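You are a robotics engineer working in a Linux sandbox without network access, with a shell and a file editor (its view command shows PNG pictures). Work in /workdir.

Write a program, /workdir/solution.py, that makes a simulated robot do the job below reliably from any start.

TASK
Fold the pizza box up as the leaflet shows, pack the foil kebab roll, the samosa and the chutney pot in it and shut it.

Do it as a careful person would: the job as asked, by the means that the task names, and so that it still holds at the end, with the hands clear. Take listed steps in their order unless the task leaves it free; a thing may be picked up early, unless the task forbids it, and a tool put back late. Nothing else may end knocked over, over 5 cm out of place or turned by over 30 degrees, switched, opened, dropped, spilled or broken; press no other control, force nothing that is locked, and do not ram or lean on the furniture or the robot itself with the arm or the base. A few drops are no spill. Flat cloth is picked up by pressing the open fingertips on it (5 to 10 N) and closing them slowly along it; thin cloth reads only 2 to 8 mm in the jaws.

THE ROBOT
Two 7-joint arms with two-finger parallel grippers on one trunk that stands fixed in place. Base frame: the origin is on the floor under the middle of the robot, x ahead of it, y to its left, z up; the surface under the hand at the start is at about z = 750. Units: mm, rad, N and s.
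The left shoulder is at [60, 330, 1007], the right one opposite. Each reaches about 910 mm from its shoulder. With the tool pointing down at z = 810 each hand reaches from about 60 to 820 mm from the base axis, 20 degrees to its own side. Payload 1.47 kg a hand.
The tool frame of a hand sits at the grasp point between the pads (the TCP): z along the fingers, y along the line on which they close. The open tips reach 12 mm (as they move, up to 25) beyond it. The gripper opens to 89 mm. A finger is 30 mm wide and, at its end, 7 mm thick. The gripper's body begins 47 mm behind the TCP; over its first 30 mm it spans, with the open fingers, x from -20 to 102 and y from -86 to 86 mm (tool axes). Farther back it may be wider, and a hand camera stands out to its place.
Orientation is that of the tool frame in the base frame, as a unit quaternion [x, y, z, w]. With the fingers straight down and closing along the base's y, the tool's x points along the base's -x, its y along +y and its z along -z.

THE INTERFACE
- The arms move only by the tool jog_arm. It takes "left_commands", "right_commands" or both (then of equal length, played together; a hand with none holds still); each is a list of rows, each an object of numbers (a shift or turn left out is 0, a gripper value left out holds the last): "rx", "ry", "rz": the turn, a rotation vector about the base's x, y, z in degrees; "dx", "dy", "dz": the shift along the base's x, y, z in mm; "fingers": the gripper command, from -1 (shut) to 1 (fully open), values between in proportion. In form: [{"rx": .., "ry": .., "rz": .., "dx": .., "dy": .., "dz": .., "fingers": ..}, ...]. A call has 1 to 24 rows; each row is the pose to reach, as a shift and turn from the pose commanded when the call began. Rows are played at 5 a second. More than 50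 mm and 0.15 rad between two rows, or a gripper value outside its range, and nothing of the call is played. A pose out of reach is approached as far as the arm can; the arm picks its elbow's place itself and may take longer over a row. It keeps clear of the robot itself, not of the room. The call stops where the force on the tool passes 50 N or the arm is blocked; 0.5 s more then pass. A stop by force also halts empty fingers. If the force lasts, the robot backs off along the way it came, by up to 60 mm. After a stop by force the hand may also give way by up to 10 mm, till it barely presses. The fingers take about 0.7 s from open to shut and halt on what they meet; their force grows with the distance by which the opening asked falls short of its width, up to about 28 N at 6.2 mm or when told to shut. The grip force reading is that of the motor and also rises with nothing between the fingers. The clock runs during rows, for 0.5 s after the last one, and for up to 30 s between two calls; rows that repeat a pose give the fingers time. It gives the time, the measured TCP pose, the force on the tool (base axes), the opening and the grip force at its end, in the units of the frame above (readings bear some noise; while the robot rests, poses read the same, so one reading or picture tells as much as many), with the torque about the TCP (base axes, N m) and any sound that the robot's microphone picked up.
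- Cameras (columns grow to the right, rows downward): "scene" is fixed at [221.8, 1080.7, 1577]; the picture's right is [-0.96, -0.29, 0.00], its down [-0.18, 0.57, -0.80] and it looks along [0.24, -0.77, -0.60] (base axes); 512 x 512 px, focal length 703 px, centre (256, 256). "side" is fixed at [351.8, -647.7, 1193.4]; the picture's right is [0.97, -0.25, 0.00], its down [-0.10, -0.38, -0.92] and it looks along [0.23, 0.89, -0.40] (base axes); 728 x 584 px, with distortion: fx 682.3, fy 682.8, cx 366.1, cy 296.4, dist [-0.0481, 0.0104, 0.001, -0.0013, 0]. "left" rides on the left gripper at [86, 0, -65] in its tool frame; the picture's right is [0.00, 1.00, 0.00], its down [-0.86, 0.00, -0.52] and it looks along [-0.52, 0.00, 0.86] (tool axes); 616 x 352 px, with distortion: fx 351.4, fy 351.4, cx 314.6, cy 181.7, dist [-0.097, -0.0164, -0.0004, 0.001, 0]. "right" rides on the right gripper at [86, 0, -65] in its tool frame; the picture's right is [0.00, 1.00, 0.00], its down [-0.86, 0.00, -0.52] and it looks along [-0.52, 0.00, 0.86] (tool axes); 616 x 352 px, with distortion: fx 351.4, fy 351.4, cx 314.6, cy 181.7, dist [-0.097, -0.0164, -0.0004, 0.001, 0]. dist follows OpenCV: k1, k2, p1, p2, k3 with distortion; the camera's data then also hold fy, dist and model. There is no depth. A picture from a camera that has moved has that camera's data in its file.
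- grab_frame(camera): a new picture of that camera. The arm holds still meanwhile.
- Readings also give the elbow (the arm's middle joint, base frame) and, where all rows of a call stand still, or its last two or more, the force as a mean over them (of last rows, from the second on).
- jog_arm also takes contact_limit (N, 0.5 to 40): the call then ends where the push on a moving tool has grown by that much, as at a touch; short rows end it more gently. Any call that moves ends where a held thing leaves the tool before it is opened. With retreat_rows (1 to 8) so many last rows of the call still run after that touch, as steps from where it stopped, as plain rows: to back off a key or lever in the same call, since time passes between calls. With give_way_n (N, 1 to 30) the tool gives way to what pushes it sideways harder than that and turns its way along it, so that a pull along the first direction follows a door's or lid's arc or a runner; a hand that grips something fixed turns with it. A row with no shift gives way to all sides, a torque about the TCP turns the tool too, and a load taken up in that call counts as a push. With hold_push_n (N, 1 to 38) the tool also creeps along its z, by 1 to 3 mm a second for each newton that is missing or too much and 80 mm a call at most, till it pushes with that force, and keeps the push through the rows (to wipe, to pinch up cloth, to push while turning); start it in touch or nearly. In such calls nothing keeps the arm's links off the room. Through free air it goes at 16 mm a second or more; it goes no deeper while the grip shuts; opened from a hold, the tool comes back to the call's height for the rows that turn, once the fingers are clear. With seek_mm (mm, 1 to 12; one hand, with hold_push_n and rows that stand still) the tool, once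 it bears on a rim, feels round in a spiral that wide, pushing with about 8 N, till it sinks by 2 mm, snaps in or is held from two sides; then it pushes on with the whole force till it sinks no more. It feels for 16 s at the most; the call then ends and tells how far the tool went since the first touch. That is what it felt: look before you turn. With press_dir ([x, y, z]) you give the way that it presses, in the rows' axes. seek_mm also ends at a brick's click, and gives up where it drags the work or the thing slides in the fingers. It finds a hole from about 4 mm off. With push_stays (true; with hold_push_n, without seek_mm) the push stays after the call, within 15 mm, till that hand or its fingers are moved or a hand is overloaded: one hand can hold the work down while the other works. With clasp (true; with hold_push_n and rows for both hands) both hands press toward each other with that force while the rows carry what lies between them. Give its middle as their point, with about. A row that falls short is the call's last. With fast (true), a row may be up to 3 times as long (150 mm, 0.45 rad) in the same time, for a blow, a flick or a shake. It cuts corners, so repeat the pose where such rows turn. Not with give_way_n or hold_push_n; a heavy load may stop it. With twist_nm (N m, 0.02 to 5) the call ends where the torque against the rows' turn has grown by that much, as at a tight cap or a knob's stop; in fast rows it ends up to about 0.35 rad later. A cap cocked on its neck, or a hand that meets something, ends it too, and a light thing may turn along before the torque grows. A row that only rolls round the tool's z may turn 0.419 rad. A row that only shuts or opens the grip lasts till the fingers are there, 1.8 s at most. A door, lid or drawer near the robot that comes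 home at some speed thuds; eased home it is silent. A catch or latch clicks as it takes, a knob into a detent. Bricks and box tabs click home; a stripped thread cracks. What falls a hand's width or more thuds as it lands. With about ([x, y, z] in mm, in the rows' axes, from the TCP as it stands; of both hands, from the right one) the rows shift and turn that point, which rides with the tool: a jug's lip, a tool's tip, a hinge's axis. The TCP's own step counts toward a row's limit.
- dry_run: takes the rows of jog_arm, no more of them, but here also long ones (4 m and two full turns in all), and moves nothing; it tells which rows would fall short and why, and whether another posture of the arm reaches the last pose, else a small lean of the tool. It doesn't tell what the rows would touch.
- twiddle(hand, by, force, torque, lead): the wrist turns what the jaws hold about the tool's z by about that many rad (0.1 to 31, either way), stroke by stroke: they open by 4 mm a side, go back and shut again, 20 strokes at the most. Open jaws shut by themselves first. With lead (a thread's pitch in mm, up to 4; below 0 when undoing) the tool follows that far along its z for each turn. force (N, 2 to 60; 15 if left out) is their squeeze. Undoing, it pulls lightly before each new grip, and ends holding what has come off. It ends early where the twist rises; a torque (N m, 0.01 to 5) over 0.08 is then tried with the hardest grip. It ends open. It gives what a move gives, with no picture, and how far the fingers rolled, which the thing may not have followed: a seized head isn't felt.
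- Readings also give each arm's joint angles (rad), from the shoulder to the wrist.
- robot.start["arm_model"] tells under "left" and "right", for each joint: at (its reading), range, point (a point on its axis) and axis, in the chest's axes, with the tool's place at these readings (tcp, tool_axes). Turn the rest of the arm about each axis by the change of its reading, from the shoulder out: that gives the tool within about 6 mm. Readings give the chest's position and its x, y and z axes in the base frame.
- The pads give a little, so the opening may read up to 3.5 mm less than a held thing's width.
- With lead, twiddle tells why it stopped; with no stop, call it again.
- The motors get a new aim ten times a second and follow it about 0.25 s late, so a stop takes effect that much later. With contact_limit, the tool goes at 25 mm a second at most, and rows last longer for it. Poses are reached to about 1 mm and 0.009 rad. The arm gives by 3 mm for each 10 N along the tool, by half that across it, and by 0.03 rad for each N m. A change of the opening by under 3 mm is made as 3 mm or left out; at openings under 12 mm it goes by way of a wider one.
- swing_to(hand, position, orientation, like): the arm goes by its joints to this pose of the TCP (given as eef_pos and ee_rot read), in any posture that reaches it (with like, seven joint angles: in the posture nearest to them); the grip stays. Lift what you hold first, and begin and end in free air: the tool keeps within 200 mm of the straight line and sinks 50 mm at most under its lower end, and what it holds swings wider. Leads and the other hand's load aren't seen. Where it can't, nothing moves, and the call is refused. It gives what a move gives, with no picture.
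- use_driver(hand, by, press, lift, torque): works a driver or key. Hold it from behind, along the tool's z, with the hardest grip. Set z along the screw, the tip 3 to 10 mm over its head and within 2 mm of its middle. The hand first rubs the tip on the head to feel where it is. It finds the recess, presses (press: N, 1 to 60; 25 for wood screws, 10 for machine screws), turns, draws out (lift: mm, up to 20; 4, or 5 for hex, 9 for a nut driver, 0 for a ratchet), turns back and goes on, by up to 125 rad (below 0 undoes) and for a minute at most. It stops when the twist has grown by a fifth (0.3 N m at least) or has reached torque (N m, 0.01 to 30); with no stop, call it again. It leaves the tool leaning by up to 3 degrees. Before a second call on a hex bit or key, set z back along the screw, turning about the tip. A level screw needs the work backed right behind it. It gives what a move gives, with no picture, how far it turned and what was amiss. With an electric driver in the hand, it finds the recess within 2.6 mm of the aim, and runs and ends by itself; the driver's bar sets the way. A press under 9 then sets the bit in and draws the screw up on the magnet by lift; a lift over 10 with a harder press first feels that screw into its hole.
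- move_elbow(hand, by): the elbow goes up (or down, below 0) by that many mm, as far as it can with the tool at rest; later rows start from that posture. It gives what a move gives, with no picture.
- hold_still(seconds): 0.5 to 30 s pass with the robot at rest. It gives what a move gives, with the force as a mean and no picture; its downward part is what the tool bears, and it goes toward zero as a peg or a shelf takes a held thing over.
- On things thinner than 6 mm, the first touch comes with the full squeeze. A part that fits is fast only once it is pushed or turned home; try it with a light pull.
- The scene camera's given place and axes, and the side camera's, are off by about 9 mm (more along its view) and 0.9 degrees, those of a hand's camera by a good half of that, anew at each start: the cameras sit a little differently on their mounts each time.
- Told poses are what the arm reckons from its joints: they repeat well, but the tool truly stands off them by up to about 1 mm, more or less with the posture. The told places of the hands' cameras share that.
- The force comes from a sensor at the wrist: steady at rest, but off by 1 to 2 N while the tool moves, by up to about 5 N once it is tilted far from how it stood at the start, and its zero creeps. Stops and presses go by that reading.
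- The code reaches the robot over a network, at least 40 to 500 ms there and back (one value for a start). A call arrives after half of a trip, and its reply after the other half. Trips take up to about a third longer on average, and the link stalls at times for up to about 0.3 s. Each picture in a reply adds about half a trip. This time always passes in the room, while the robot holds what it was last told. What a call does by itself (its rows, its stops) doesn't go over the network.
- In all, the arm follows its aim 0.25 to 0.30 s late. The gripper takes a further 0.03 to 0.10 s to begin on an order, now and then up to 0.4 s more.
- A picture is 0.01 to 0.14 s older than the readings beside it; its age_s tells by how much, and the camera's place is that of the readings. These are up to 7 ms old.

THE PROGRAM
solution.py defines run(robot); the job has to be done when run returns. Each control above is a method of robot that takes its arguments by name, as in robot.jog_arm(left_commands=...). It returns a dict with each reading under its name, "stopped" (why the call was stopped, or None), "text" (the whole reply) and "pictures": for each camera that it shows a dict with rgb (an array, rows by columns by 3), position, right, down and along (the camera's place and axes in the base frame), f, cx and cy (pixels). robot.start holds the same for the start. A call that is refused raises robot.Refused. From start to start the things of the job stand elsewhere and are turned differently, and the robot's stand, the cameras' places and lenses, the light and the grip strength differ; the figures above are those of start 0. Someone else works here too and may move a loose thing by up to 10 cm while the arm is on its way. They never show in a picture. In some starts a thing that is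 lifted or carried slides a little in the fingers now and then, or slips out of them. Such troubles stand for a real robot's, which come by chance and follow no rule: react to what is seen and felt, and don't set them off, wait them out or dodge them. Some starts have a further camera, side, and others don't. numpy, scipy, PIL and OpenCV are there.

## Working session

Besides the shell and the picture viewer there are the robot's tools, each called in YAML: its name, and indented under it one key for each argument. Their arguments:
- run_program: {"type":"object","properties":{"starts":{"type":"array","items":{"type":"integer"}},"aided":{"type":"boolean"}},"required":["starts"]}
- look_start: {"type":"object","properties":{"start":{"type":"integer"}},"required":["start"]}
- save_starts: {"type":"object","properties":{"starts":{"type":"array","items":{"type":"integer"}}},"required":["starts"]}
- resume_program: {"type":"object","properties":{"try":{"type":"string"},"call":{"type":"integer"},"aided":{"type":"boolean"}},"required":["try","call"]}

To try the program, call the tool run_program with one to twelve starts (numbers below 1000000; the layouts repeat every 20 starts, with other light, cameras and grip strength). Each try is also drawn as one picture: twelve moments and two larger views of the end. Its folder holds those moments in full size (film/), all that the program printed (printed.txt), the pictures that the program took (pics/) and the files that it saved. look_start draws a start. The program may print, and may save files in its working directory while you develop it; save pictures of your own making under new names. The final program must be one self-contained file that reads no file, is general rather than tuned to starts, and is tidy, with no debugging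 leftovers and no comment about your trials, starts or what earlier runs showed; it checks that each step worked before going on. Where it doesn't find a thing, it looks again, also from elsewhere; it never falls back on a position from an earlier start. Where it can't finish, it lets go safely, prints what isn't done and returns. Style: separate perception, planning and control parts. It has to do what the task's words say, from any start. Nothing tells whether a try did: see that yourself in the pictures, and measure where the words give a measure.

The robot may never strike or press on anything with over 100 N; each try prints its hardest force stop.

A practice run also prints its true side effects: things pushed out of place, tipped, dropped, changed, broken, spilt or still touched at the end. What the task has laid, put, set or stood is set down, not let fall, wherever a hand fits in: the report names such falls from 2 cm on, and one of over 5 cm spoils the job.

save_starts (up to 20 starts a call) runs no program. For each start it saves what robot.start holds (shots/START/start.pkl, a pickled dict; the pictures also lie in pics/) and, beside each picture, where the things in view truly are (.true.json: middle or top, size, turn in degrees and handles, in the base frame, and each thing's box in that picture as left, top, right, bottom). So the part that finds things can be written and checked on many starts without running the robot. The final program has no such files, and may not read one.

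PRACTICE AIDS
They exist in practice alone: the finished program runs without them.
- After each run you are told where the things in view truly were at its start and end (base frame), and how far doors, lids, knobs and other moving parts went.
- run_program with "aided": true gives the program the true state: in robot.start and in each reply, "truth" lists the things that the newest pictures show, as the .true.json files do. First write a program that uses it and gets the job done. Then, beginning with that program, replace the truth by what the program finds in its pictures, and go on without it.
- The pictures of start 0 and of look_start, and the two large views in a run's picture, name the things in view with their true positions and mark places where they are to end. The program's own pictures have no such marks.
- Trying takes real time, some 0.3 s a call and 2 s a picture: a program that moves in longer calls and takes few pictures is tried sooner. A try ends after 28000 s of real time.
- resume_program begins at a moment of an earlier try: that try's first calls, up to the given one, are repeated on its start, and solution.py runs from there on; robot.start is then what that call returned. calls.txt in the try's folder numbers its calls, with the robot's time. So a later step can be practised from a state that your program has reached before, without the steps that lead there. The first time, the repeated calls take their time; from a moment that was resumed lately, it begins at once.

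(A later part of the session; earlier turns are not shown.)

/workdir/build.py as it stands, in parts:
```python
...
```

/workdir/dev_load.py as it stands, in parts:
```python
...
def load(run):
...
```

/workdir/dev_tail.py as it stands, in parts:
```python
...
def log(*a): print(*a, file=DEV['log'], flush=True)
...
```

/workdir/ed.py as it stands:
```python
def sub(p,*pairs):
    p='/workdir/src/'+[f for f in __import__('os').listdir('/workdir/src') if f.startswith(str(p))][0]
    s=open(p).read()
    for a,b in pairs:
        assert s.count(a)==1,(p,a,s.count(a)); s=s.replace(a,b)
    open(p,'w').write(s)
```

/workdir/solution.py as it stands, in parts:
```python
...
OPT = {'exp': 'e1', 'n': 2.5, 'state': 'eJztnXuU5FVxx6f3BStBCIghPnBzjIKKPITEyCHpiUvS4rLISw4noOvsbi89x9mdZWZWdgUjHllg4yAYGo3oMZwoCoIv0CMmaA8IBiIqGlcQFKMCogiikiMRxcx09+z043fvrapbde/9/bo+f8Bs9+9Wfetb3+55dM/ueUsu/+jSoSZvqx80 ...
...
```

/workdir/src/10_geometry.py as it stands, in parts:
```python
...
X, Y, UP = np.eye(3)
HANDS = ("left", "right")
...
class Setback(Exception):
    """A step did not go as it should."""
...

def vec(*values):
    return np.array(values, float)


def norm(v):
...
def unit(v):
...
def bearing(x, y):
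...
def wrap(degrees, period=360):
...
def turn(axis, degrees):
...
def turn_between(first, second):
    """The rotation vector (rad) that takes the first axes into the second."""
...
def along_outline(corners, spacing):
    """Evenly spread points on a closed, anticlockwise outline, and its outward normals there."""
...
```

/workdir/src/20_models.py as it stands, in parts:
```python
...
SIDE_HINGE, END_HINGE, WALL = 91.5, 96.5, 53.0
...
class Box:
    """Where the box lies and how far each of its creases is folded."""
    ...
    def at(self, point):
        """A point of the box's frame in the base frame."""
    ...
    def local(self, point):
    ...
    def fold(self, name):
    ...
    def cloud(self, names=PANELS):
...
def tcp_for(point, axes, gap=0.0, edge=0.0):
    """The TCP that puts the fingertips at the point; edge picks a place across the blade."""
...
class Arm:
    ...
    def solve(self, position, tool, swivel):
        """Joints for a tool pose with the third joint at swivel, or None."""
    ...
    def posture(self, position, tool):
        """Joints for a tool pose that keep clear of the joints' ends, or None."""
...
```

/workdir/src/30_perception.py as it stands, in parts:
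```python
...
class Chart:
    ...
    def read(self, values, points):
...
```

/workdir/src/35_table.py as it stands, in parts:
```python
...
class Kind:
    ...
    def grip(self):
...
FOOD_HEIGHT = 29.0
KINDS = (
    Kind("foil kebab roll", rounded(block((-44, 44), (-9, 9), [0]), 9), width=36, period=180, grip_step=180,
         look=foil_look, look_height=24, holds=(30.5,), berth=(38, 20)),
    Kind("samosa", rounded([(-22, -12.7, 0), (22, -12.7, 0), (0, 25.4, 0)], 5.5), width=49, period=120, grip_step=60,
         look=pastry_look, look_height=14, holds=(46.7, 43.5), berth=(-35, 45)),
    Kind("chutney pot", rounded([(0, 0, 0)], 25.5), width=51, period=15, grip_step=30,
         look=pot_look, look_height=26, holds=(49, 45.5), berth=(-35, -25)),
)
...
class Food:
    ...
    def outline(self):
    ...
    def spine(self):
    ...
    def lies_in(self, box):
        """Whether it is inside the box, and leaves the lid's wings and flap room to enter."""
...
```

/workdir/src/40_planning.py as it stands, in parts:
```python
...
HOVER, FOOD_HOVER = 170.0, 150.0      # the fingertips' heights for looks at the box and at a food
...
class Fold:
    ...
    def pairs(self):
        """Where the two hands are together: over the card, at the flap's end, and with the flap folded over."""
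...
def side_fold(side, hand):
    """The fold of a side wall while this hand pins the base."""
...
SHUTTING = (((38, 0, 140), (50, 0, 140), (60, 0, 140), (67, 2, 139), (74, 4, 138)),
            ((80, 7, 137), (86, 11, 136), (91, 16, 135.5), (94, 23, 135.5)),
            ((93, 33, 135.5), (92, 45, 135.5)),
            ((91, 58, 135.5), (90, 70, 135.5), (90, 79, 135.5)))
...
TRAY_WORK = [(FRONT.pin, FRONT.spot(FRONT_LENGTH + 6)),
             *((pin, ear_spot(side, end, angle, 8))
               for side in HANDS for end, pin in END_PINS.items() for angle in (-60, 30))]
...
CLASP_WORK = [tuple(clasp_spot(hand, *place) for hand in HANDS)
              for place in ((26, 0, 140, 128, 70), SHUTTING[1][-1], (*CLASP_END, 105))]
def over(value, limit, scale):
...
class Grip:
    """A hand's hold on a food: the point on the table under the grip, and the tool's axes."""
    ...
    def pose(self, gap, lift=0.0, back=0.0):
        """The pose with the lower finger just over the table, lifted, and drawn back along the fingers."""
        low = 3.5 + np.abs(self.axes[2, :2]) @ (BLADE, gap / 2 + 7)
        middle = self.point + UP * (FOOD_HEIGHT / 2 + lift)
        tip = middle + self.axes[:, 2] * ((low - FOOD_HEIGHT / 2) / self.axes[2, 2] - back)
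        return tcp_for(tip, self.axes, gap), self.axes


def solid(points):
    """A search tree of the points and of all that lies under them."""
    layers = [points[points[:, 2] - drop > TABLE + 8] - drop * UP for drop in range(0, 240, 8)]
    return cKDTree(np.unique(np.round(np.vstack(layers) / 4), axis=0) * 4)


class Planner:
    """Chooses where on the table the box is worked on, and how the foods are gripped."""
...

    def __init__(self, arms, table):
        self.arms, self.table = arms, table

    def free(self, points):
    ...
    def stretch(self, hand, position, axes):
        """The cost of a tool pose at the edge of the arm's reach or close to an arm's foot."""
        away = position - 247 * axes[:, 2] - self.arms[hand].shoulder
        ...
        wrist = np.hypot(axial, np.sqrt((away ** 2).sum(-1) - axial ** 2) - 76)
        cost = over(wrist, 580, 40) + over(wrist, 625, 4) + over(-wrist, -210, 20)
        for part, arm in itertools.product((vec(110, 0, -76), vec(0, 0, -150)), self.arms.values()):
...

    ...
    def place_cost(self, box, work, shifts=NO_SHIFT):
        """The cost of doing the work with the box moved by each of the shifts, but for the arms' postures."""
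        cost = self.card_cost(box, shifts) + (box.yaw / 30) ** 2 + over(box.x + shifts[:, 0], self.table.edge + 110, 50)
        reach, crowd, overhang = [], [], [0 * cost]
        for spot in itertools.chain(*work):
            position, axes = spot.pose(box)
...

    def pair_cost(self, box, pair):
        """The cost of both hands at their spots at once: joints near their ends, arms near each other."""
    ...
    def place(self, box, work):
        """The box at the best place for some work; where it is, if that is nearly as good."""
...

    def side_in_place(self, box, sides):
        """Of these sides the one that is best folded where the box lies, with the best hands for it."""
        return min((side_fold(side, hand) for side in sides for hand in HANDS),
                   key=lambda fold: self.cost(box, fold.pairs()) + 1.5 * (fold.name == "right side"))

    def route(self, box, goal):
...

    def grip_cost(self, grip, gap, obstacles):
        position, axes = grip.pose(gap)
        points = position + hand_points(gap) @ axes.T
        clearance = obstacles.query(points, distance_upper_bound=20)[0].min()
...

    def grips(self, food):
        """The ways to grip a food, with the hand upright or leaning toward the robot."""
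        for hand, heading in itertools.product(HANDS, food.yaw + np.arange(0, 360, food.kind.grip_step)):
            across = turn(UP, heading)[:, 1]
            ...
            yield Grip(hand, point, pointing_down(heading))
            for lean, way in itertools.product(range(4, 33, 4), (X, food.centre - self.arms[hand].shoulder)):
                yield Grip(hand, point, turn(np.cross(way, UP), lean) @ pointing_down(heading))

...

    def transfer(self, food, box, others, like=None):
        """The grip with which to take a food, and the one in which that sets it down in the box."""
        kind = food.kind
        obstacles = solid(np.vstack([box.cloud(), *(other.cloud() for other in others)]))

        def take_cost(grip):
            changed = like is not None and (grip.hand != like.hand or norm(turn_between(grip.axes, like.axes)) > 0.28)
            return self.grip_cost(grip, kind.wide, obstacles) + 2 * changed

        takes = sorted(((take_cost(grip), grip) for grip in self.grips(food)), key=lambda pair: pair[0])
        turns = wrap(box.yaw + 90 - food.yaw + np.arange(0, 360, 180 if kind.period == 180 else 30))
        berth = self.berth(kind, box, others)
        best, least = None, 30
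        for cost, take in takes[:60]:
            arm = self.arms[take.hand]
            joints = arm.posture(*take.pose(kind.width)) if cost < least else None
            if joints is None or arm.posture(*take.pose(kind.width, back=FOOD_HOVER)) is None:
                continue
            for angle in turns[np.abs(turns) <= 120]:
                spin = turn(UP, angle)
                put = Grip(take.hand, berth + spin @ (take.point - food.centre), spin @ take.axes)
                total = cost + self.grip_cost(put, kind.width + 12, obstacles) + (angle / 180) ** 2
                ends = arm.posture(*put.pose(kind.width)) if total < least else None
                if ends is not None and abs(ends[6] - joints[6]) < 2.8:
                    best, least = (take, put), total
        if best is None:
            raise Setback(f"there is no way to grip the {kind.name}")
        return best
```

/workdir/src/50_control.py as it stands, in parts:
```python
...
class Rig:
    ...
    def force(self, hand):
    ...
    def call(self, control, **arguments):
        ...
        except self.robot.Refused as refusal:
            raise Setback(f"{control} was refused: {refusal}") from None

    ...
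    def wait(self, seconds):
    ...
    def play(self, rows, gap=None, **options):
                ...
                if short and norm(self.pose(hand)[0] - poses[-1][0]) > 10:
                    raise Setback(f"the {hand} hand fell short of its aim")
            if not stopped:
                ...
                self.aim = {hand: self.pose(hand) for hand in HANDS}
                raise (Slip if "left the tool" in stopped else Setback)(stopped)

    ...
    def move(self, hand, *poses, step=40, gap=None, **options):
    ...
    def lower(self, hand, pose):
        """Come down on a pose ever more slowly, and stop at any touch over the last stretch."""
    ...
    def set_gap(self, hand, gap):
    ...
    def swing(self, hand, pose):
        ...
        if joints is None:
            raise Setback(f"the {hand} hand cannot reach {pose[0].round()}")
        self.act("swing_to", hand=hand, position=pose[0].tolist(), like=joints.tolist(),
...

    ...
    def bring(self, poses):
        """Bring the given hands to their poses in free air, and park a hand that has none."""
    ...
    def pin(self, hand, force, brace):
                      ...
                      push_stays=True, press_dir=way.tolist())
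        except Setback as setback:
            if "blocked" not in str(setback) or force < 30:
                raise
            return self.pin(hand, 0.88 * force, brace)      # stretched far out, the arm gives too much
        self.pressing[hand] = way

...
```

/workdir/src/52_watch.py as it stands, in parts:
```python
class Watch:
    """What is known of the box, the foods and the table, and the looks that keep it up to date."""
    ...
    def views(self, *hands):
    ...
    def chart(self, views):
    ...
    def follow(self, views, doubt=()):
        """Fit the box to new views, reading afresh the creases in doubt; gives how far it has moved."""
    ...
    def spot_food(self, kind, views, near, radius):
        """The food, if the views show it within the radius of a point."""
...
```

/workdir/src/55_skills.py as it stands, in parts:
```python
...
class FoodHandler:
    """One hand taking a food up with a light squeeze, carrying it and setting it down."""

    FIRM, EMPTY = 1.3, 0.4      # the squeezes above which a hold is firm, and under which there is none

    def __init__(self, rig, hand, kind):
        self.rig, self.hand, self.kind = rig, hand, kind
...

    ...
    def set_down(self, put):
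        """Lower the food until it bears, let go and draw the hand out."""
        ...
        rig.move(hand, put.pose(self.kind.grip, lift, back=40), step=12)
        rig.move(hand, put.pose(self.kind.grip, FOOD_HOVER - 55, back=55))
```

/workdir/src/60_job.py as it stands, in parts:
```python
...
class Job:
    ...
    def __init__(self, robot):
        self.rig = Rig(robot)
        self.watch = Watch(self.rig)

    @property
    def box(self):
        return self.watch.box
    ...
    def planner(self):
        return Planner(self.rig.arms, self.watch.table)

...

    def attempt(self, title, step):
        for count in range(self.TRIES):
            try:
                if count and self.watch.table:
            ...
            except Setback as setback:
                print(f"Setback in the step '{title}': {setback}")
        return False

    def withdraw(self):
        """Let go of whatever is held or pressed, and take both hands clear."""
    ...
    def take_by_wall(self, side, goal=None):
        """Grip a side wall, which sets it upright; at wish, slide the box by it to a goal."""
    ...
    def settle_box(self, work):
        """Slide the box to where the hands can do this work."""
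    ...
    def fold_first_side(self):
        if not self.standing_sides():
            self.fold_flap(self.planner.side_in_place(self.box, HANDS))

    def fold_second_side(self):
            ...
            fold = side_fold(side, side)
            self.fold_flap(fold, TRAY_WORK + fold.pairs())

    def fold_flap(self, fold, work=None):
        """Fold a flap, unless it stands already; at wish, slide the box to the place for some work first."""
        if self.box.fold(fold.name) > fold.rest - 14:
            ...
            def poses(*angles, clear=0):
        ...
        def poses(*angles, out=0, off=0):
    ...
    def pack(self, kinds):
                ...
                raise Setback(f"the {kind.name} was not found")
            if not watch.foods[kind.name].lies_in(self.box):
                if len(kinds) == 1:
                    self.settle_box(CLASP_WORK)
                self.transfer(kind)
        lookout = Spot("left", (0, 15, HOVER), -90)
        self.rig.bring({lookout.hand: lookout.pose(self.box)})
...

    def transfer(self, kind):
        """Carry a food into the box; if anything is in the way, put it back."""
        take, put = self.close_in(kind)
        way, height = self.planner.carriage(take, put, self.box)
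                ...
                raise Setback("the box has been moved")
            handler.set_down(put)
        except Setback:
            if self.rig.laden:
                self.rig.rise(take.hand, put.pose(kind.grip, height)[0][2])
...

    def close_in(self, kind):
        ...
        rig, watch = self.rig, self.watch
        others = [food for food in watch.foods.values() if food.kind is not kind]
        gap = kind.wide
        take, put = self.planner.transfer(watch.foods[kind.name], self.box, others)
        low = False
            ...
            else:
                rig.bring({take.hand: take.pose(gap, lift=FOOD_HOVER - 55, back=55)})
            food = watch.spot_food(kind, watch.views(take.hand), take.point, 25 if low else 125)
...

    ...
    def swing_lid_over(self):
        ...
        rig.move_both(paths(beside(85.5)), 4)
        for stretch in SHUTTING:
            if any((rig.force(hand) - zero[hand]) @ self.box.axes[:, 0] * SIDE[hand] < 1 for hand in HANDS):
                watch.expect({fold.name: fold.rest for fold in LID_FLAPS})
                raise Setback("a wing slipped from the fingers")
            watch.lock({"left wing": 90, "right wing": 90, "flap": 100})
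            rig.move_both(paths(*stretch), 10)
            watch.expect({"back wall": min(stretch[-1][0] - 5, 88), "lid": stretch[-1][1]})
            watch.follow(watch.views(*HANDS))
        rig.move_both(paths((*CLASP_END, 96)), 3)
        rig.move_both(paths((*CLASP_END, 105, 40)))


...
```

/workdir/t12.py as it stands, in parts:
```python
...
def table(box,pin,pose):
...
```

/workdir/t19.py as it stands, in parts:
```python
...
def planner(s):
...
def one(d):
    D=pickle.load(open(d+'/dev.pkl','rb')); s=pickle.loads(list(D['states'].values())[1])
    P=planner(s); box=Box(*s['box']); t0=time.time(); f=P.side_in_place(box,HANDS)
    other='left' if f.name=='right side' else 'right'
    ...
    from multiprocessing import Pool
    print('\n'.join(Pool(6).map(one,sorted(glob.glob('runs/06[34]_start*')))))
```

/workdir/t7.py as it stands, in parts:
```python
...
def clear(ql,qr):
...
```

```bash
cd /workdir && cat > p1.py <<'EOF'
from ed import sub
sub('10',('''def vec(*values):''','''class OutOfReach(Setback):
    """An arm could not get to a pose."""


def vec(*values):'''))
sub('35',("holds=(46.7, 43.5)","holds=(45.8, 42.7)"),("holds=(49, 45.5)","holds=(46,)"))
sub('40',('''    def __init__(self, arms, table):
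        self.arms, self.table = arms, table
''','''    def __init__(self, arms, table, shunned=()):
        self.arms, self.table = arms, table
        self.shunned = shunned      # places of the box at which an arm did not get to its work
'''),
("over(-wrist, -210, 20)","over(-wrist, -222, 12)"),
('''        reach, crowd, overhang = [], [], [0 * cost]
''','''        for place in self.shunned:
            cost += over(-np.linalg.norm(box.origin + shifts - place.origin, axis=1), -45, 12)
        reach, crowd, overhang = [], [], [0 * cost]
'''),
('''    def side_in_place(self, box, sides):
        """Of these sides the one that is best folded where the box lies, with the best hands for it."""
        return min((side_fold(side, hand) for side in sides for hand in HANDS),
                   key=lambda fold: self.cost(box, fold.pairs()) + 1.5 * (fold.name == "right side"))
''','''    def first_fold(self, box):
        """The side that is best folded where the blank lies, and the hands for it; after a mishap, the next best."""
        folds = sorted((side_fold(side, hand) for side in HANDS for hand in HANDS),
                       key=lambda fold: self.place_cost(box, fold.pairs())[0] + 1.5 * (fold.name == "right side")
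                       + max(self.pair_cost(box, pair) for pair in fold.pairs()))
        return folds[len(self.shunned) % len(folds)]
'''.replace('''self.place_cost(box, fold.pairs())[0] + 1.5 * (fold.name == "right side")
                       + max(self.pair_cost(box, pair) for pair in fold.pairs()))''','''self.cost(box, fold.pairs()) + 1.5 * (fold.name == "right side"))''')),
('''    def grip_cost(self, grip, gap, obstacles):
        position, axes = grip.pose(gap)
''','''    def grip_cost(self, grip, gap, obstacles, lift=0.0):
        position, axes = grip.pose(gap, lift)
'''),
('''    def grips(self, food):
        """The ways to grip a food, with the hand upright or leaning toward the robot."""
''','''    def joint_cost(self, hand, poses):
        """The cost of joints near their ends as an arm goes from pose to pose without a change of posture."""
        arm = self.arms[hand]
        postures = [arm.posture(*poses[0])]
        for pose in poses[1:]:
            postures.append(None if postures[-1] is None else arm.solve(*pose, postures[0][2]))
        if postures[-1] is None or np.abs(np.diff(postures, axis=0)).max() > 2.6:
            return 30
        return over(-min(map(arm.room, postures)), -0.35, 0.15)

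    def grips(self, food, lean_step=4):
        """The ways to grip a food, with the hand upright or leaning toward the robot."""
'''),
("range(4, 33, 4), (X,","range(lean_step, 33, lean_step), (X,"),
)
s=open('src/40_planning.py').read()
i=s.index("    def transfer(self, food")
s=s[:i]+'''    def transfer(self, food, box, others, like=None):
        """The grip with which to take a food, and the one in which that sets it down in the box."""
        kind, obstacles = food.kind, solid(box, others)

        def take_cost(grip):
            changed = like is not None and (grip.hand != like.hand or norm(turn_between(grip.axes, like.axes)) > 0.28)
            return self.grip_cost(grip, kind.wide, obstacles) + 2 * changed

        takes = sorted(((take_cost(grip), grip) for grip in self.grips(food)), key=lambda pair: pair[0])
        turns = wrap(box.yaw + 90 - food.yaw + np.arange(0, 360, 180 if kind.period == 180 else 30))
        berth = self.berth(kind, box, others)
        plans = []
        for (cost, take), angle in itertools.product(takes[:80], turns[np.abs(turns) <= 120]):
            spin = turn(UP, angle)
            put = Grip(take.hand, berth + spin @ (take.point - food.centre), spin @ take.axes)
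            plans.append((cost + self.grip_cost(put, kind.width + 12, obstacles) + (angle / 110) ** 2, take, put))
        best, least = None, 30
        for cost, take, put in sorted(plans, key=lambda plan: plan[0]):
            if cost >= least:
                break
            cost += self.joint_cost(take.hand, [take.hover(kind.wide), take.pose(kind.wide),
                                                put.pose(kind.width, WALL + 21), put.pose(kind.width)])
            if cost < least:
                best, least = (take, put), cost
        if best is None:
            raise Setback(f"there is no way to grip the {kind.name}")
        return best

    def slide(self, food, box, others):
        """For a food that is hard to grip: a fingertip's hold on its top, and the shift to a better place."""
        obstacles = solid(box, others)

        def ease(place):
            return min(self.grip_cost(grip, food.kind.wide, obstacles) for grip in self.grips(place, 8))

        def room(place):
            rim = along_outline(place.outline(), 8)[0] + 15 * UP
            return min(obstacles.query(rim)[0].min(), self.table.chart.read(self.table.to_clutter, rim).min())

        best, least = None, ease(food) - 2.5
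        for length, heading in itertools.product((20, 35, 50), range(0, 360, 30)):
            shift = length * turn(UP, heading)[:, 0]
            way = [replace(food, centre=food.centre + shift * k) for k in np.linspace(0.2, 1, 5)]
            if least > length / 50 and min(map(room, way)) > min(room(food), 8) - 2:
                cost = ease(way[-1]) + length / 50
                if cost < least:
                    best, least = shift, cost
        if best is None:
            return None

        def press_cost(grip):
            ends = [grip, replace(grip, point=grip.point + best)]
            return (max(self.grip_cost(end, 0, obstacles, FOOD_HEIGHT) for end in ends)
                    + self.joint_cost(grip.hand, [grip.hover(0), *(end.pose(0, FOOD_HEIGHT) for end in ends)]))

        return min((replace(grip, point=food.centre) for grip in self.grips(food, 8)), key=press_cost), best
'''
open('src/40_planning.py','w').write(s)
sub('40',('''def solid(points):
    """A search tree of the points and of all that lies under them."""
''','''def solid(box, foods):
    """A search tree of points on the box and on the foods, and of all that lies under them."""
    points = np.vstack([box.cloud(), *(food.cloud() for food in foods)])
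'''),
('''        return tcp_for(tip, self.axes, gap), self.axes

''','''        return tcp_for(tip, self.axes, gap), self.axes

    def hover(self, gap):
        return self.pose(gap, lift=FOOD_HOVER - 55, back=55)

'''))
sub('50',('''raise Setback(f"{control} was refused: {refusal}") from None''','''raise OutOfReach(f"{control} was refused: {refusal}") from None'''),
('''raise Setback(f"the {hand} hand fell short of its aim")''','''raise OutOfReach(f"the {hand} hand fell short of its aim")'''),
('''raise Setback(f"the {hand} hand cannot reach {pose[0].round()}")''','''raise OutOfReach(f"the {hand} hand cannot reach {pose[0].round()}")'''),
('''                raise (Slip if "left the tool" in stopped else Setback)(stopped)''','''                raise (Slip if "left the tool" in stopped else OutOfReach if "blocked" in stopped else Setback)(stopped)'''),
('''        except Setback as setback:
            if "blocked" not in str(setback) or force < 30:
                raise
''','''        except OutOfReach:
            if force < 30:
                raise
'''))
sub('55',("FIRM, EMPTY = 1.3, 0.4 ","FIRM, EMPTY = 2.0, 0.4 "),
('''        rig.move(hand, put.pose(self.kind.grip, FOOD_HOVER - 55, back=55))''','''        rig.move(hand, put.hover(self.kind.grip))

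    def slide(self, press, shift):
        """Slide the food over what it lies on, with the shut fingertips on its top."""
        rig, hand = self.rig, self.hand
        rig.lower(hand, press.pose(0, FOOD_HEIGHT + 6))
        zero = rig.force(hand)

        def lack():
            return self.BEAR - (rig.force(hand) - zero)[2]

        for _ in range(12):
            if lack() < 1:
                break
            rig.shift(hand, -1.5 * UP)
        count = int(norm(shift) / 7) + 1
        for _ in range(count):
            rig.shift(hand, shift / count - UP * np.clip(lack() / 3.3, -1.5, 1), step=4)
            if norm(rig.force(hand) - zero) > 2 * self.BEAR:
                break
        rig.shift(hand, 40 * UP, step=10)'''),
('''and under which there is none
''','''and under which there is none
    BEAR = 3.5                  # the push on a food's top with which it is slid
'''))
sub('60',('''        self.watch = Watch(self.rig)
''','''        self.watch = Watch(self.rig)
        self.shunned = []       # places of the box at which an arm did not get to the work of this step
        self.set_down = set()   # the foods that a hand has set down in the box
'''),
("Planner(self.rig.arms, self.watch.table)","Planner(self.rig.arms, self.watch.table, self.shunned)"),
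('''    def attempt(self, title, step):
''','''    def attempt(self, title, step):
        self.shunned.clear()
'''),
('''{setback}")
        return False''','''{setback}")
                if isinstance(setback, OutOfReach):
                    self.shunned.append(self.box)
        return False'''),
("self.fold_flap(self.planner.side_in_place(self.box, HANDS))","self.fold_flap(self.planner.first_fold(self.box))"),
('''            self.fold_flap(fold, TRAY_WORK + fold.pairs())
''','''            self.fold_flap(fold, TRAY_WORK + fold.pairs())
        for side in HANDS:
            self.take_by_wall(side)
'''),
('''            if not watch.foods[kind.name].lies_in(self.box):
                if len(kinds) == 1:
                    self.settle_box(CLASP_WORK)
                self.transfer(kind)
''','''            if kind.name not in self.set_down or not watch.foods[kind.name].lies_in(self.box):
                if not any(food.lies_in(self.box) for food in watch.foods.values()):
                    self.settle_box(CLASP_WORK)
                self.make_room(kind)
                self.transfer(kind)
'''),
('''    def transfer(self, kind):
        """Carry a food into the box; if anything is in the way, put it back."""
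''','''    def others(self, kind):
        return [food for food in self.watch.foods.values() if food.kind is not kind]

    def make_room(self, kind):
        """Slide a food that is hard to grip to where it is easier."""
        rig, watch = self.rig, self.watch
        for _ in range(3):
            slide = self.planner.slide(watch.foods[kind.name], self.box, self.others(kind))
            if slide is None:
                return
            press, shift = slide
            rig.bring({press.hand: press.hover(0)})
            food = watch.spot_food(kind, watch.views(press.hand), press.point, 125)
            if food and norm(food.centre - press.point) < 12:
                FoodHandler(rig, press.hand, kind).slide(replace(press, point=food.centre), shift)
                rig.move(press.hand, press.hover(0))
                watch.spot_food(kind, watch.views(press.hand), press.point + shift, 60)

    def transfer(self, kind):
        """Carry a food into the box; if anything is in the way, put it back."""
        self.set_down.discard(kind.name)
'''),
('''            handler.set_down(put)
''','''            handler.set_down(put)
            self.set_down.add(kind.name)
'''),
('''        others = [food for food in watch.foods.values() if food.kind is not kind]
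        gap = kind.wide
''','''        others, gap = self.others(kind), kind.wide
'''),
("rig.bring({take.hand: take.pose(gap, lift=FOOD_HOVER - 55, back=55)})","rig.bring({take.hand: take.hover(gap)})"),
('''        for stretch in SHUTTING:
            if any(''','''        for stretch in SHUTTING:
            if stretch is not SHUTTING[0]:
                watch.follow(watch.views(*HANDS))
            if any('''),
('''"lid": stretch[-1][1]})
            watch.follow(watch.views(*HANDS))
''','''"lid": stretch[-1][1]})
'''))
EOF
python3 p1.py && python3 build.py final && cat dev_load.py && sed -i 's/P.side_in_place(box,HANDS)/P.first_fold(box)/' t19.py && sed -i "s#sorted(glob.glob('runs/06\[34\]_start\*'))#sorted({int(d.split('start')[1])%20:d for d in sorted(glob.glob('runs/06[34]_start*')+glob.glob('runs/07[15]_start*'))}.values(),key=lambda d:int(d.split('start')[1])%20)#" t19.py && python3 t19.py
```

```text
2080 lines
import glob,pickle,numpy as np
np.set_printoptions(precision=2,suppress=True,linewidth=170)
for f in sorted(glob.glob('/workdir/src/*.py')): exec(compile(open(f).read(),f,'exec'))
START=pickle.load(open('/workdir/shots/0/start.pkl','rb'))
ARMS={h:Arm(h,START) for h in HANDS}
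import cv2
def overlay(v,box,scale=1):
    im=np.clip(np.exp(v.light)[...,None]*np.dstack([np.exp(-v.colour[...,0]/2-v.colour[...,1]/6),np.exp(v.colour[...,1]/3),np.exp(v.colour[...,0]/2-v.colour[...,1]/6)])*1.25,0,255)
    im=(im*(0.6+0.4*v.seen[...,None])).astype(np.uint8); im[...,0]=np.where(v.seen<.5,np.minimum(255,im[...,0].astype(int)+60),im[...,0])
    im=cv2.resize(im,None,fx=scale,fy=scale,interpolation=cv2.INTER_CUBIC)
    if box is not None:
        e=v.edges(box,3); fr=box.frames(); m=e.misses(v,fr)
        A,S=(np.array(p)[e.panel] for p in zip(*fr.values())); px=v.project(np.einsum('nij,nj->ni',A,e.flat)+S)
        for p,f,d in zip(px,e.found,m): cv2.circle(im,tuple(np.int32(((p+.5)*scale-.5)*8)),8,(0,200,0) if f and abs(d)<1.5 else (0,0,255),-1,cv2.LINE_AA,3)
    return im
def grid(ims,cols,path):
    h,w=max(i.shape[0] for i in ims),max(i.shape[1] for i in ims)
    ims=[cv2.copyMakeBorder(i if i.ndim==3 else cv2.cvtColor(i,cv2.COLOR_GRAY2BGR),0,h-i.shape[0],0,w-i.shape[1],0) for i in ims]; ims+= [ims[0]*0]*(-len(ims)%cols)
    cv2.imwrite(path,np.vstack([np.hstack(ims[k:k+cols]) for k in range(0,len(ims),cols)]))
def survey_views(i,run='052'):
    L=pickle.load(open(f'/workdir/runs/{run}_start{i}/log.pkl','rb'))
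    cams={h:Camera(white_of([s['pic'] for s in L if s['hand']==h])) for h in HANDS}
    return cams,[View(s['pic'],cams[s['hand']],s['reading'][s['hand']+'_finger_gap'],ARMS[OTHER[s['hand']]].spheres(vec(*s['reading'][OTHER[s['hand']]+'_joint angles']))) for s in L]
def true_box(T):
    """least squares pose from the truth's panel middles"""
    t=T['pizza box']; b=Box(*t['centre'][:2],t['yaw'])
    return b
def load(run):
    D=pickle.load(open(glob.glob(f'/workdir/runs/{run}/dev.pkl')[0],'rb'))
    for s in D['shots']: s['shot'][1]['rgb']=cv2.imdecode(s['shot'][1]['rgb'],1)
    cams={h:Camera(*c) for h,c in D['cams'].items()}
    return D['shots'],cams
def mkview(s,cams): h,p,g,a=s['shot']; return View(p,cams[h],g,a)
071_start40 e348 (503,50,15) 3.5+0.0 ll T (472,140,0) 0.9+0.0 L (512,20,4) 3.6+0.6 C (472,4,12) 0.7+0.0 3s
075_start61 e252 (375,46,10) 2.6+0.0 ll T (416,84,8) 10.7+0.1 L (384,-156,8) 9.1+0.0 C (400,-44,8) 1.1+0.0 3s
071_start42 e350 (496,-21,2) 4.3+0.0 ll T (466,124,4) 0.3+0.0 L (466,-68,0) 0.8+0.5 C (482,36,20) 0.7+0.0 3s
075_start43 e300 (468,149,5) 2.7+0.0 ll T (448,100,0) 2.4+0.0 L (464,-44,0) 5.3+0.5 C (416,-44,8) 0.2+0.0 3s
075_start44 e298 (477,24,10) 2.0+0.0 ll T (414,36,4) 1.0+0.0 L (446,-100,0) 1.9+0.1 C (414,-44,8) 0.2+0.0 3s
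071_start45 e400 (582,153,32) 5.6+0.0 ll T (508,132,0) 5.4+0.0 L (532,12,12) 5.4+0.2 C (532,100,20) 1.4+0.0 4s
075_start46 e348 (527,31,14) 5.1+0.0 ll T (464,116,4) 0.8+0.0 L (488,-28,0) 0.9+0.1 C (472,4,12) 0.7+0.0 3s
075_start47 e348 (553,-64,18) 10.6+0.0 lr T (464,100,4) 0.1+0.0 L (456,-84,0) 1.1+0.1 C (472,4,12) 0.7+0.0 3s
075_start48 e345 (491,-8,-5) 1.5+0.0 ll T (461,116,4) 0.4+0.0 L (461,-76,0) 0.9+0.1 C (469,4,12) 0.6+0.0 3s
075_start69 e400 (552,39,32) 3.7+0.0 lr T (508,100,0) 0.6+0.0 L (516,-28,8) 1.5+0.0 C (532,100,20) 1.4+0.0 4s
075_start50 e400 (530,84,1) 0.2+0.0 ll T (508,100,0) 1.6+0.0 L (516,4,4) 0.7+0.2 C (532,100,20) 1.4+0.0 3s
075_start71 e250 (419,199,11) 1.5+0.0 ll T (446,124,0) 14.9+0.0 L (422,-124,0) 11.3+0.1 C (422,4,24) 2.2+0.1 4s
075_start52 e348 (559,15,20) 5.9+0.0 lr T (464,116,4) 0.3+0.0 L (456,-84,0) 1.1+0.1 C (472,4,12) 0.7+0.0 3s
071_start53 e348 (527,47,20) 2.4+0.0 ll T (464,116,4) 0.4+0.0 L (456,-84,0) 1.0+0.1 C (472,4,12) 0.7+0.0 3s
075_start54 e298 (438,-135,19) 3.4+0.0 lr T (414,28,8) 0.3+0.0 L (422,-124,0) 1.8+0.1 C (414,-44,8) 0.2+0.0 3s
071_start55 e350 (507,88,8) 0.9+0.0 ll T (466,116,4) 0.8+0.0 L (490,-20,0) 0.8+0.3 C (482,36,20) 0.7+0.0 3s
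075_start76 e302 (477,-36,24) 4.7+0.0 lr T (418,44,4) 0.7+0.0 L (442,-100,0) 1.7+0.2 C (418,-44,8) 0.2+0.0 3s
071_start57 e300 (480,61,13) 6.5+0.0 ll T (416,36,4) 1.0+0.0 L (448,-92,0) 1.7+0.2 C (416,-44,8) 0.2+0.0 3s
071_start58 e400 (582,-83,23) 6.5+0.0 lr T (508,100,0) 0.5+0.0 L (516,4,4) 1.1+0.2 C (532,100,20) 1.4+0.0 2s
071_start59 e302 (465,42,25) 3.1+0.0 lr T (442,84,0) 1.8+0.0 L (474,-60,4) 4.5+0.3 C (418,-44,8) 0.2+0.0 1s
```

```bash
cd /workdir && cat > t29.py <<'EOF'
from dev_load import *
from t19 import planner
import sys,time
K={k.name:k for k in KINDS}
def dd(g): return f"{g.hand[0]}{bearing(*g.axes[:2,0]):.0f}/{np.degrees(np.arccos(-g.axes[2,2])):.0f}"
def one(d):
    D=pickle.load(open(d+'/dev.pkl','rb')); st=D['states']
    if 'pack the foil kebab roll' not in st: return d
    s=pickle.loads(st['pack the foil kebab roll']); P=planner(s); box=P.place(Box(*s['box']),CLASP_WORK)
    foods={n:Food(K[n],*f) for n,f in s['foods'].items()}; out=[d[5:]]; t0=time.time()
    for k in KINDS:
        f=foods[k.name]; others=[o for o in foods.values() if o is not f]; ob=solid(box,others)
        sl=P.slide(f,box,others)
        t,p=P.transfer(f,box,others); ang=np.degrees(turn_between(t.axes,p.axes)[2])
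        jc=P.joint_cost(t.hand,[t.hover(k.wide),t.pose(k.wide),p.pose(k.width,WALL+21),p.pose(k.width)])
        out.append(f"| {dd(t)} {ang:.0f} c{P.grip_cost(t,k.wide,ob):.1f}+{P.grip_cost(p,k.width+12,ob):.1f}+{jc:.1f}"+(f" SLIDE{sl[1][:2]} {dd(sl[0])}" if sl else ''))
        foods[k.name]=Food(k,P.berth(k,box,others),f.yaw+ang)
    return ' '.join(out)+f' {time.time()-t0:.0f}s'
def runs():
    c={}
    for d in sorted(glob.glob('runs/06[34]_start*')+glob.glob('runs/07[15]_start*')):
        if 'pack the foil kebab roll' in pickle.load(open(d+'/dev.pkl','rb'))['states']: c[int(d.split('start')[1])%20]=d
    return [c[k] for k in sorted(c)]
if __name__=='__main__':
    from multiprocessing import Pool
    print('\n'.join(Pool(6).map(one,runs())))
EOF
OMP_NUM_THREADS=1 python3 t29.py
```

```text
071_start40 | l-97/12 20 c1.6+0.9+0.0 | l-135/0 -63 c1.2+1.2+0.0 | r180/8 -18 c0.5+1.2+0.0 5s
075_start61 | r83/12 16 c0.6+1.1+0.0 | l-49/0 27 c0.0+1.7+0.0 | r180/8 -22 c0.1+1.4+0.0 5s
071_start42 | r86/12 24 c0.9+0.9+0.0 | l-165/0 -25 c0.0+0.4+0.0 | r150/8 -100 c0.6+1.0+0.0 5s
075_start43 | r72/16 27 c0.8+0.9+0.0 | l172/0 -15 c0.0+0.4+0.0 | l60/4 -22 c0.1+1.3+0.0 5s
075_start44 | l-79/12 -3 c2.4+0.9+0.0 | l-75/nan 53 c0.5+1.2+0.0 | r180/8 -22 c0.1+1.3+0.0 5s
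071_start45 | l-88/24 16 c3.6+2.8+0.0 | l-31/16 80 c2.3+0.7+0.0 | r90/8 -40 c2.0+1.2+0.0 8s
075_start46 | l-98/12 19 c2.6+0.8+0.0 | l-68/0 50 c0.6+1.2+0.0 | r180/8 -18 c1.1+1.2+0.0 6s
075_start47 | r94/12 8 c2.6+0.9+0.0 | l149/16 72 c0.6+1.0+0.4 | r120/4 -78 c1.9+1.6+0.0 6s
063_start8 | l-101/12 23 c1.0+0.9+0.0 | l-158/nan -40 c0.5+1.2+0.0 | r60/8 -78 c1.0+1.0+0.0 6s
075_start69 | l-76/16 5 c1.7+1.0+0.0 | l-34/12 84 c2.2+0.6+0.0 | r150/8 -100 c0.3+1.1+0.0 6s
075_start50 | l-112/16 43 c2.9+1.4+0.0 | l-135/4 -55 c0.4+1.5+0.7 | r180/16 -10 c0.5+3.0+0.0 7s
075_start71 | l-91/12 24 c1.3+0.9+0.0 | l169/0 5 c0.2+1.1+0.0 | l120/4 -66 c1.3+0.8+0.0 6s
075_start52 | l-87/16 8 c2.9+1.3+0.0 | l-64/12 106 c0.7+0.6+0.0 | r150/4 -108 c0.7+1.7+0.0 7s
071_start53 | l-76/16 -3 c2.9+1.0+0.0 | l-142/0 -56 c1.1+1.2+0.0 | r180/8 -18 c0.3+1.2+0.0 6s
075_start54 | r90/12 8 c2.3+0.9+0.0 | l165/0 -7 c0.6+1.2+0.0 | r180/8 -22 c0.8+1.3+0.0 6s
071_start55 | l-98/12 27 c0.9+0.9+0.0 | l-165/0 -25 c1.7+0.5+0.0 | r60/8 -70 c0.2+1.6+0.0 6s
075_start76 | l-102/12 19 c1.3+0.9+0.0 | l-142/0 -60 c0.4+0.4+0.0 | r180/4 -52 c0.3+2.6+0.0 6s
071_start57 | r83/12 16 c0.8+1.0+0.0 | l-135/4 -67 c0.1+0.6+0.0 | r60/4 -82 c0.1+1.2+0.0 5s
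071_start58 | r101/12 9 c1.8+1.0+0.0 | l37/0 -48 c0.2+0.6+0.0 | r180/12 -10 c0.8+1.6+0.0 2s
071_start59 | l-83/12 1 c2.1+0.9+0.0 | l-49/0 27 c0.2+0.7+0.0 | r180/8 -22 c0.1+1.3+0.0 2s/workdir/t29.py:5: RuntimeWarning: invalid value encountered in arccos
  def dd(g): return f"{g.hand[0]}{bearing(*g.axes[:2,0]):.0f}/{np.degrees(np.arccos(-g.axes[2,2])):.0f}"
```

```bash
cd /workdir && cat > t30.py <<'EOF'
from t29 import *
def one(d):
    rng=np.random.default_rng(int(d.split('start')[1]))
    D=pickle.load(open(d+'/dev.pkl','rb')); st=D['states']
    s=pickle.loads(st['pack the foil kebab roll']); P=planner(s); box=P.place(Box(*s['box']),CLASP_WORK)
    foods={n:Food(K[n],*f) for n,f in s['foods'].items()}; out=[]
    for k in KINDS:
        others=[o for o in foods.values() if o.kind is not k]; ob=solid(box,others)
        while True:
            f=Food(k,box.at((rng.uniform(0,170),rng.uniform(-60,90),0)),rng.uniform(0,180) if k.period<180 else box.yaw+90+rng.uniform(-35,35))
            pts=f.cloud()-UP*14
            if ob.query(pts)[0].min()>3 and P.table.chart.read(P.table.to_clutter,pts).min()>3: break
        t0=time.time(); txt=f"{k.name[:4]} {box.local(f.centre)[:2].round()} "
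        for _ in range(3):
            e=min(P.grip_cost(g,k.wide,ob) for g in P.grips(f)); txt+=f'e{e:.1f} '
            sl=P.slide(f,box,others)
            if not sl: break
            txt+=f"S{(sl[1]@box.axes)[:2].round()} {dd(sl[0])} c{P.grip_cost(sl[0],0,ob,29):.1f} "; f=replace(f,centre=f.centre+sl[1])
        try:
            t,p=P.transfer(f,box,others); txt+=f"-> {dd(t)} c{P.grip_cost(t,k.wide,ob):.1f}+{P.grip_cost(p,k.width+12,ob):.1f}"
        except Setback as e: txt+='NO WAY'
        out.append(txt+f' {time.time()-t0:.0f}s'); foods[k.name]=Food(k,P.berth(k,box,others),box.yaw+90)
    return ' | '.join(out)
if __name__=='__main__':
    from multiprocessing import Pool
    print('\n'.join(Pool(6).map(one,runs())))
EOF
sed -i 's/np.arccos(-g.axes\[2,2\])/np.arccos(min(1,-g.axes[2,2]))/' t29.py; OMP_NUM_THREADS=1 python3 t30.py | sed 's/\. */ /g;s/  */ /g' | head -0;  OMP_NUM_THREADS=1 python3 t30.py | sed -E 's/\.([] ])/\1/g; s/ +/ /g'
```

```text
foil [10 44] e0.3 -> r132/12 c0.9+0.9 1s | samo [124 -43] e2.1 -> l-160/0 c2.1+1.5 2s | chut [ 54 -28] e4.9 S[-33 -11] l-11/24 c4.4 e0.6 -> l80/8 c0.6+1.8 18s
foil [170 82] e0.0 -> l-104/12 c1.1+1.0 1s | samo [165 69] e0.0 -> l-116/4 c0.1+0.8 2s | chut [27 76] e5.4 -> l61/4 c5.4+1.3 17s
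foil [132 6] e6.9 S[ 33 -12] l135/0 c0.0 e0.0 -> r135/8 c1.0+1.8 2s | samo [119 -46] e6.4 S[34 6] l-64/0 c0.0 e0.0 -> l176/0 c0.0+0.5 6s | chut [129 58] e0.0 -> l23/4 c0.1+2.5 3s
foil [143 28] e4.5 S[19 7] l79/0 c0.0 e0.0 -> l-101/4 c0.2+4.0 2s | samo [128 -20] e4.1 S[32 13] l76/0 c0.0 e0.0 -> l-44/0 c0.0+0.4 6s | chut [ 47 -18] e3.6 -> l46/8 c6.0+1.3 18s
foil [ 21 -21] e0.0 -> r-88/12 c0.7+1.1 1s | samo [165 -36] e0.0 -> l-86/4 c0.1+0.5 2s | chut [28 -9] e2.9 -> r92/8 c3.7+1.3 18s
foil [138 17] e5.3 S[ 33 -12] l130/0 c0.0 e0.0 -> l-52/16 c1.3+0.9 3s | samo [135 29] e0.0 -> l14/0 c0.0+1.3 2s | chut [123 19] e1.0 -> l24/0 c1.0+2.7 3s
foil [154 -48] e2.8 -> l-94/12 c5.3+0.9 1s | samo [127 72] e0.7 -> l30/0 c0.7+1.2 2s | chut [135 -52] e0.0 -> l11/0 c0.0+2.7 3s
foil [126 53] e7.9 S[34 -7] l100/0 c0.0 e0.0 -> l-81/8 c1.6+2.4 3s | samo [30 53] e2.0 -> l-98/12 c2.1+1.4 5s | chut [153 -31] e0.0 -> l-160/0 c0.0+2.7 3s
foil [134 70] e7.2 S[34 -7] l94/0 c0.0 e0.0 -> r95/12 c1.3+1.1 2s | samo [ 31 -31] e1.9 -> r88/20 c1.9+1.6 2s | chut [26 -4] e4.4 S[ -7 -34] l23/24 c3.8 e0.6 -> l81/4 c0.9+1.6 25s
foil [164 48] e0.0 -> l-104/12 c2.2+1.0 1s | samo [158 63] e0.0 -> l-177/0 c0.0+1.1 2s | chut [125 -50] e4.7 S[15 13] l3/0 c0.0 e0.0 -> l34/8 c0.3+2.0 9s
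foil [134 65] e7.6 S[ 33 -12] l113/0 c0.0 e0.0 -> l-67/12 c1.1+1.0 2s | samo [165 -24] e0.0 -> l176/0 c0.0+1.1 2s | chut [11 23] e5.0 S[-13 15] l-50/24 c3.7 e1.1 -> l13/12 c1.5+1.5 24s
foil [43 19] e1.7 -> l-49/16 c1.7+1.0 1s | samo [ 7 61] e1.5 -> r7/16 c1.5+0.8 2s | chut [53 39] e5.3 -> l14/0 c5.3+2.1 18s
foil [ 1 23] e0.0 -> r135/12 c0.9+0.9 1s | samo [161 74] e0.0 -> r145/4 c0.4+0.7 2s | chut [ 20 -48] e0.8 -> l-93/4 c0.9+1.6 4s
foil [ 2 48] e0.0 -> r90/12 c0.9+0.9 1s | samo [159 -44] e0.0 -> l60/4 c0.1+0.8 2s | chut [139 44] e0.0 -> l30/4 c0.1+2.7 3s
foil [38 18] e0.9 -> r69/12 c1.2+0.8 1s | samo [158 11] e0.0 -> l-172/0 c0.0+1.4 2s | chut [ 24 -34] e1.0 -> l-101/8 c2.7+1.1 3s
foil [141 71] e5.1 S[ 33 -12] l90/0 c0.0 e0.0 -> l-90/12 c1.1+0.9 2s | samo [39 14] e3.8 S[-47 17] l-164/8 c5.6 e0.0 -> l-164/0 c0.0+0.4 11s | chut [ 7 -9] e4.8 S[ 9 -49] l-164/24 c1.0 e0.3 -> l-76/8 c0.3+1.0 12s
foil [ 55 -18] e5.4 S[-35 5] l85/0 c0.0 e0.0 -> r85/12 c0.6+1.1 2s | samo [ 0 -55] e2.9 -> r101/4 c2.9+0.3 4s | chut [148 78] e1.6 -> l43/4 c1.9+1.5 3s
foil [ 57 -32] e6.6 S[-35 5] l-83/0 c0.0 e0.0 -> r97/12 c0.7+1.0 2s | samo [161 84] e0.0 -> l-21/0 c0.0+0.4 2s | chut [135 84] e0.1 -> r16/8 c0.1+3.0 3s
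foil [ 1 42] e0.1 -> r83/16 c0.9+1.4 1s | samo [28 67] e3.6 -> r88/12 c3.9+0.5 7s | chut [ 62 -39] e5.3 S[-33 12] r80/16 c2.5 e1.0 -> r80/12 c1.0+3.1 7s
foil [159 4] e0.7 -> l-68/4 c1.6+3.3 1s | samo [19 16] e5.1 S[-35 5] r-158/32 c2.8 e0.0 -> l25/4 c0.3+0.8 7s | chut [ 18 -24] e1.6 -> l50/4 c2.3+1.5 2s
```

```bash
cd /workdir && cat > p2.py <<'EOF'
from ed import sub
sub('40',('''            rim = along_outline(place.outline(), 8)[0] + 15 * UP
            return min(obstacles.query(rim)[0].min(), self.table.chart.read(self.table.to_clutter, rim).min())
''','''            spine = place.spine() + 15 * UP
            nearest = np.minimum(obstacles.query(spine)[0], self.table.chart.read(self.table.to_clutter, spine))
            return nearest.min() - food.kind.width / 2
'''),("min(room(food), 8) - 2","min(room(food) - 1, 8)"))
EOF
python3 p2.py && cat >> dev_tail.py <<'EOF'
if OPT.get('drop'):
    _along = FoodHandler.carry_along; DROPPED = set()
    def carry_along(self, grips, height):
        name = self.kind.name
        if name in DROPPED or len(grips) < 3: return _along(self, grips, height)
        DROPPED.add(name); rng = np.random.default_rng(int(abs(self.rig.reading['t'] * 1000)))
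        back = rng.uniform(0, 150); way = grips[1].point - grips[2].point
        at = replace(grips[2], point=grips[2].point + unit(way) * back)
        _along(self, [grips[0], grips[1], at] if back < norm(way) else [grips[0], at], height)
        log('DROPPING', name, round(back)); self.rig.laden = False; self.rig.set_gap(self.hand, self.kind.width + 10); self.rig.wait(1)
        raise Setback('test drop')
    FoodHandler.carry_along = carry_along
EOF
python3 build.py drop=1
```

```text
2175 lines
```

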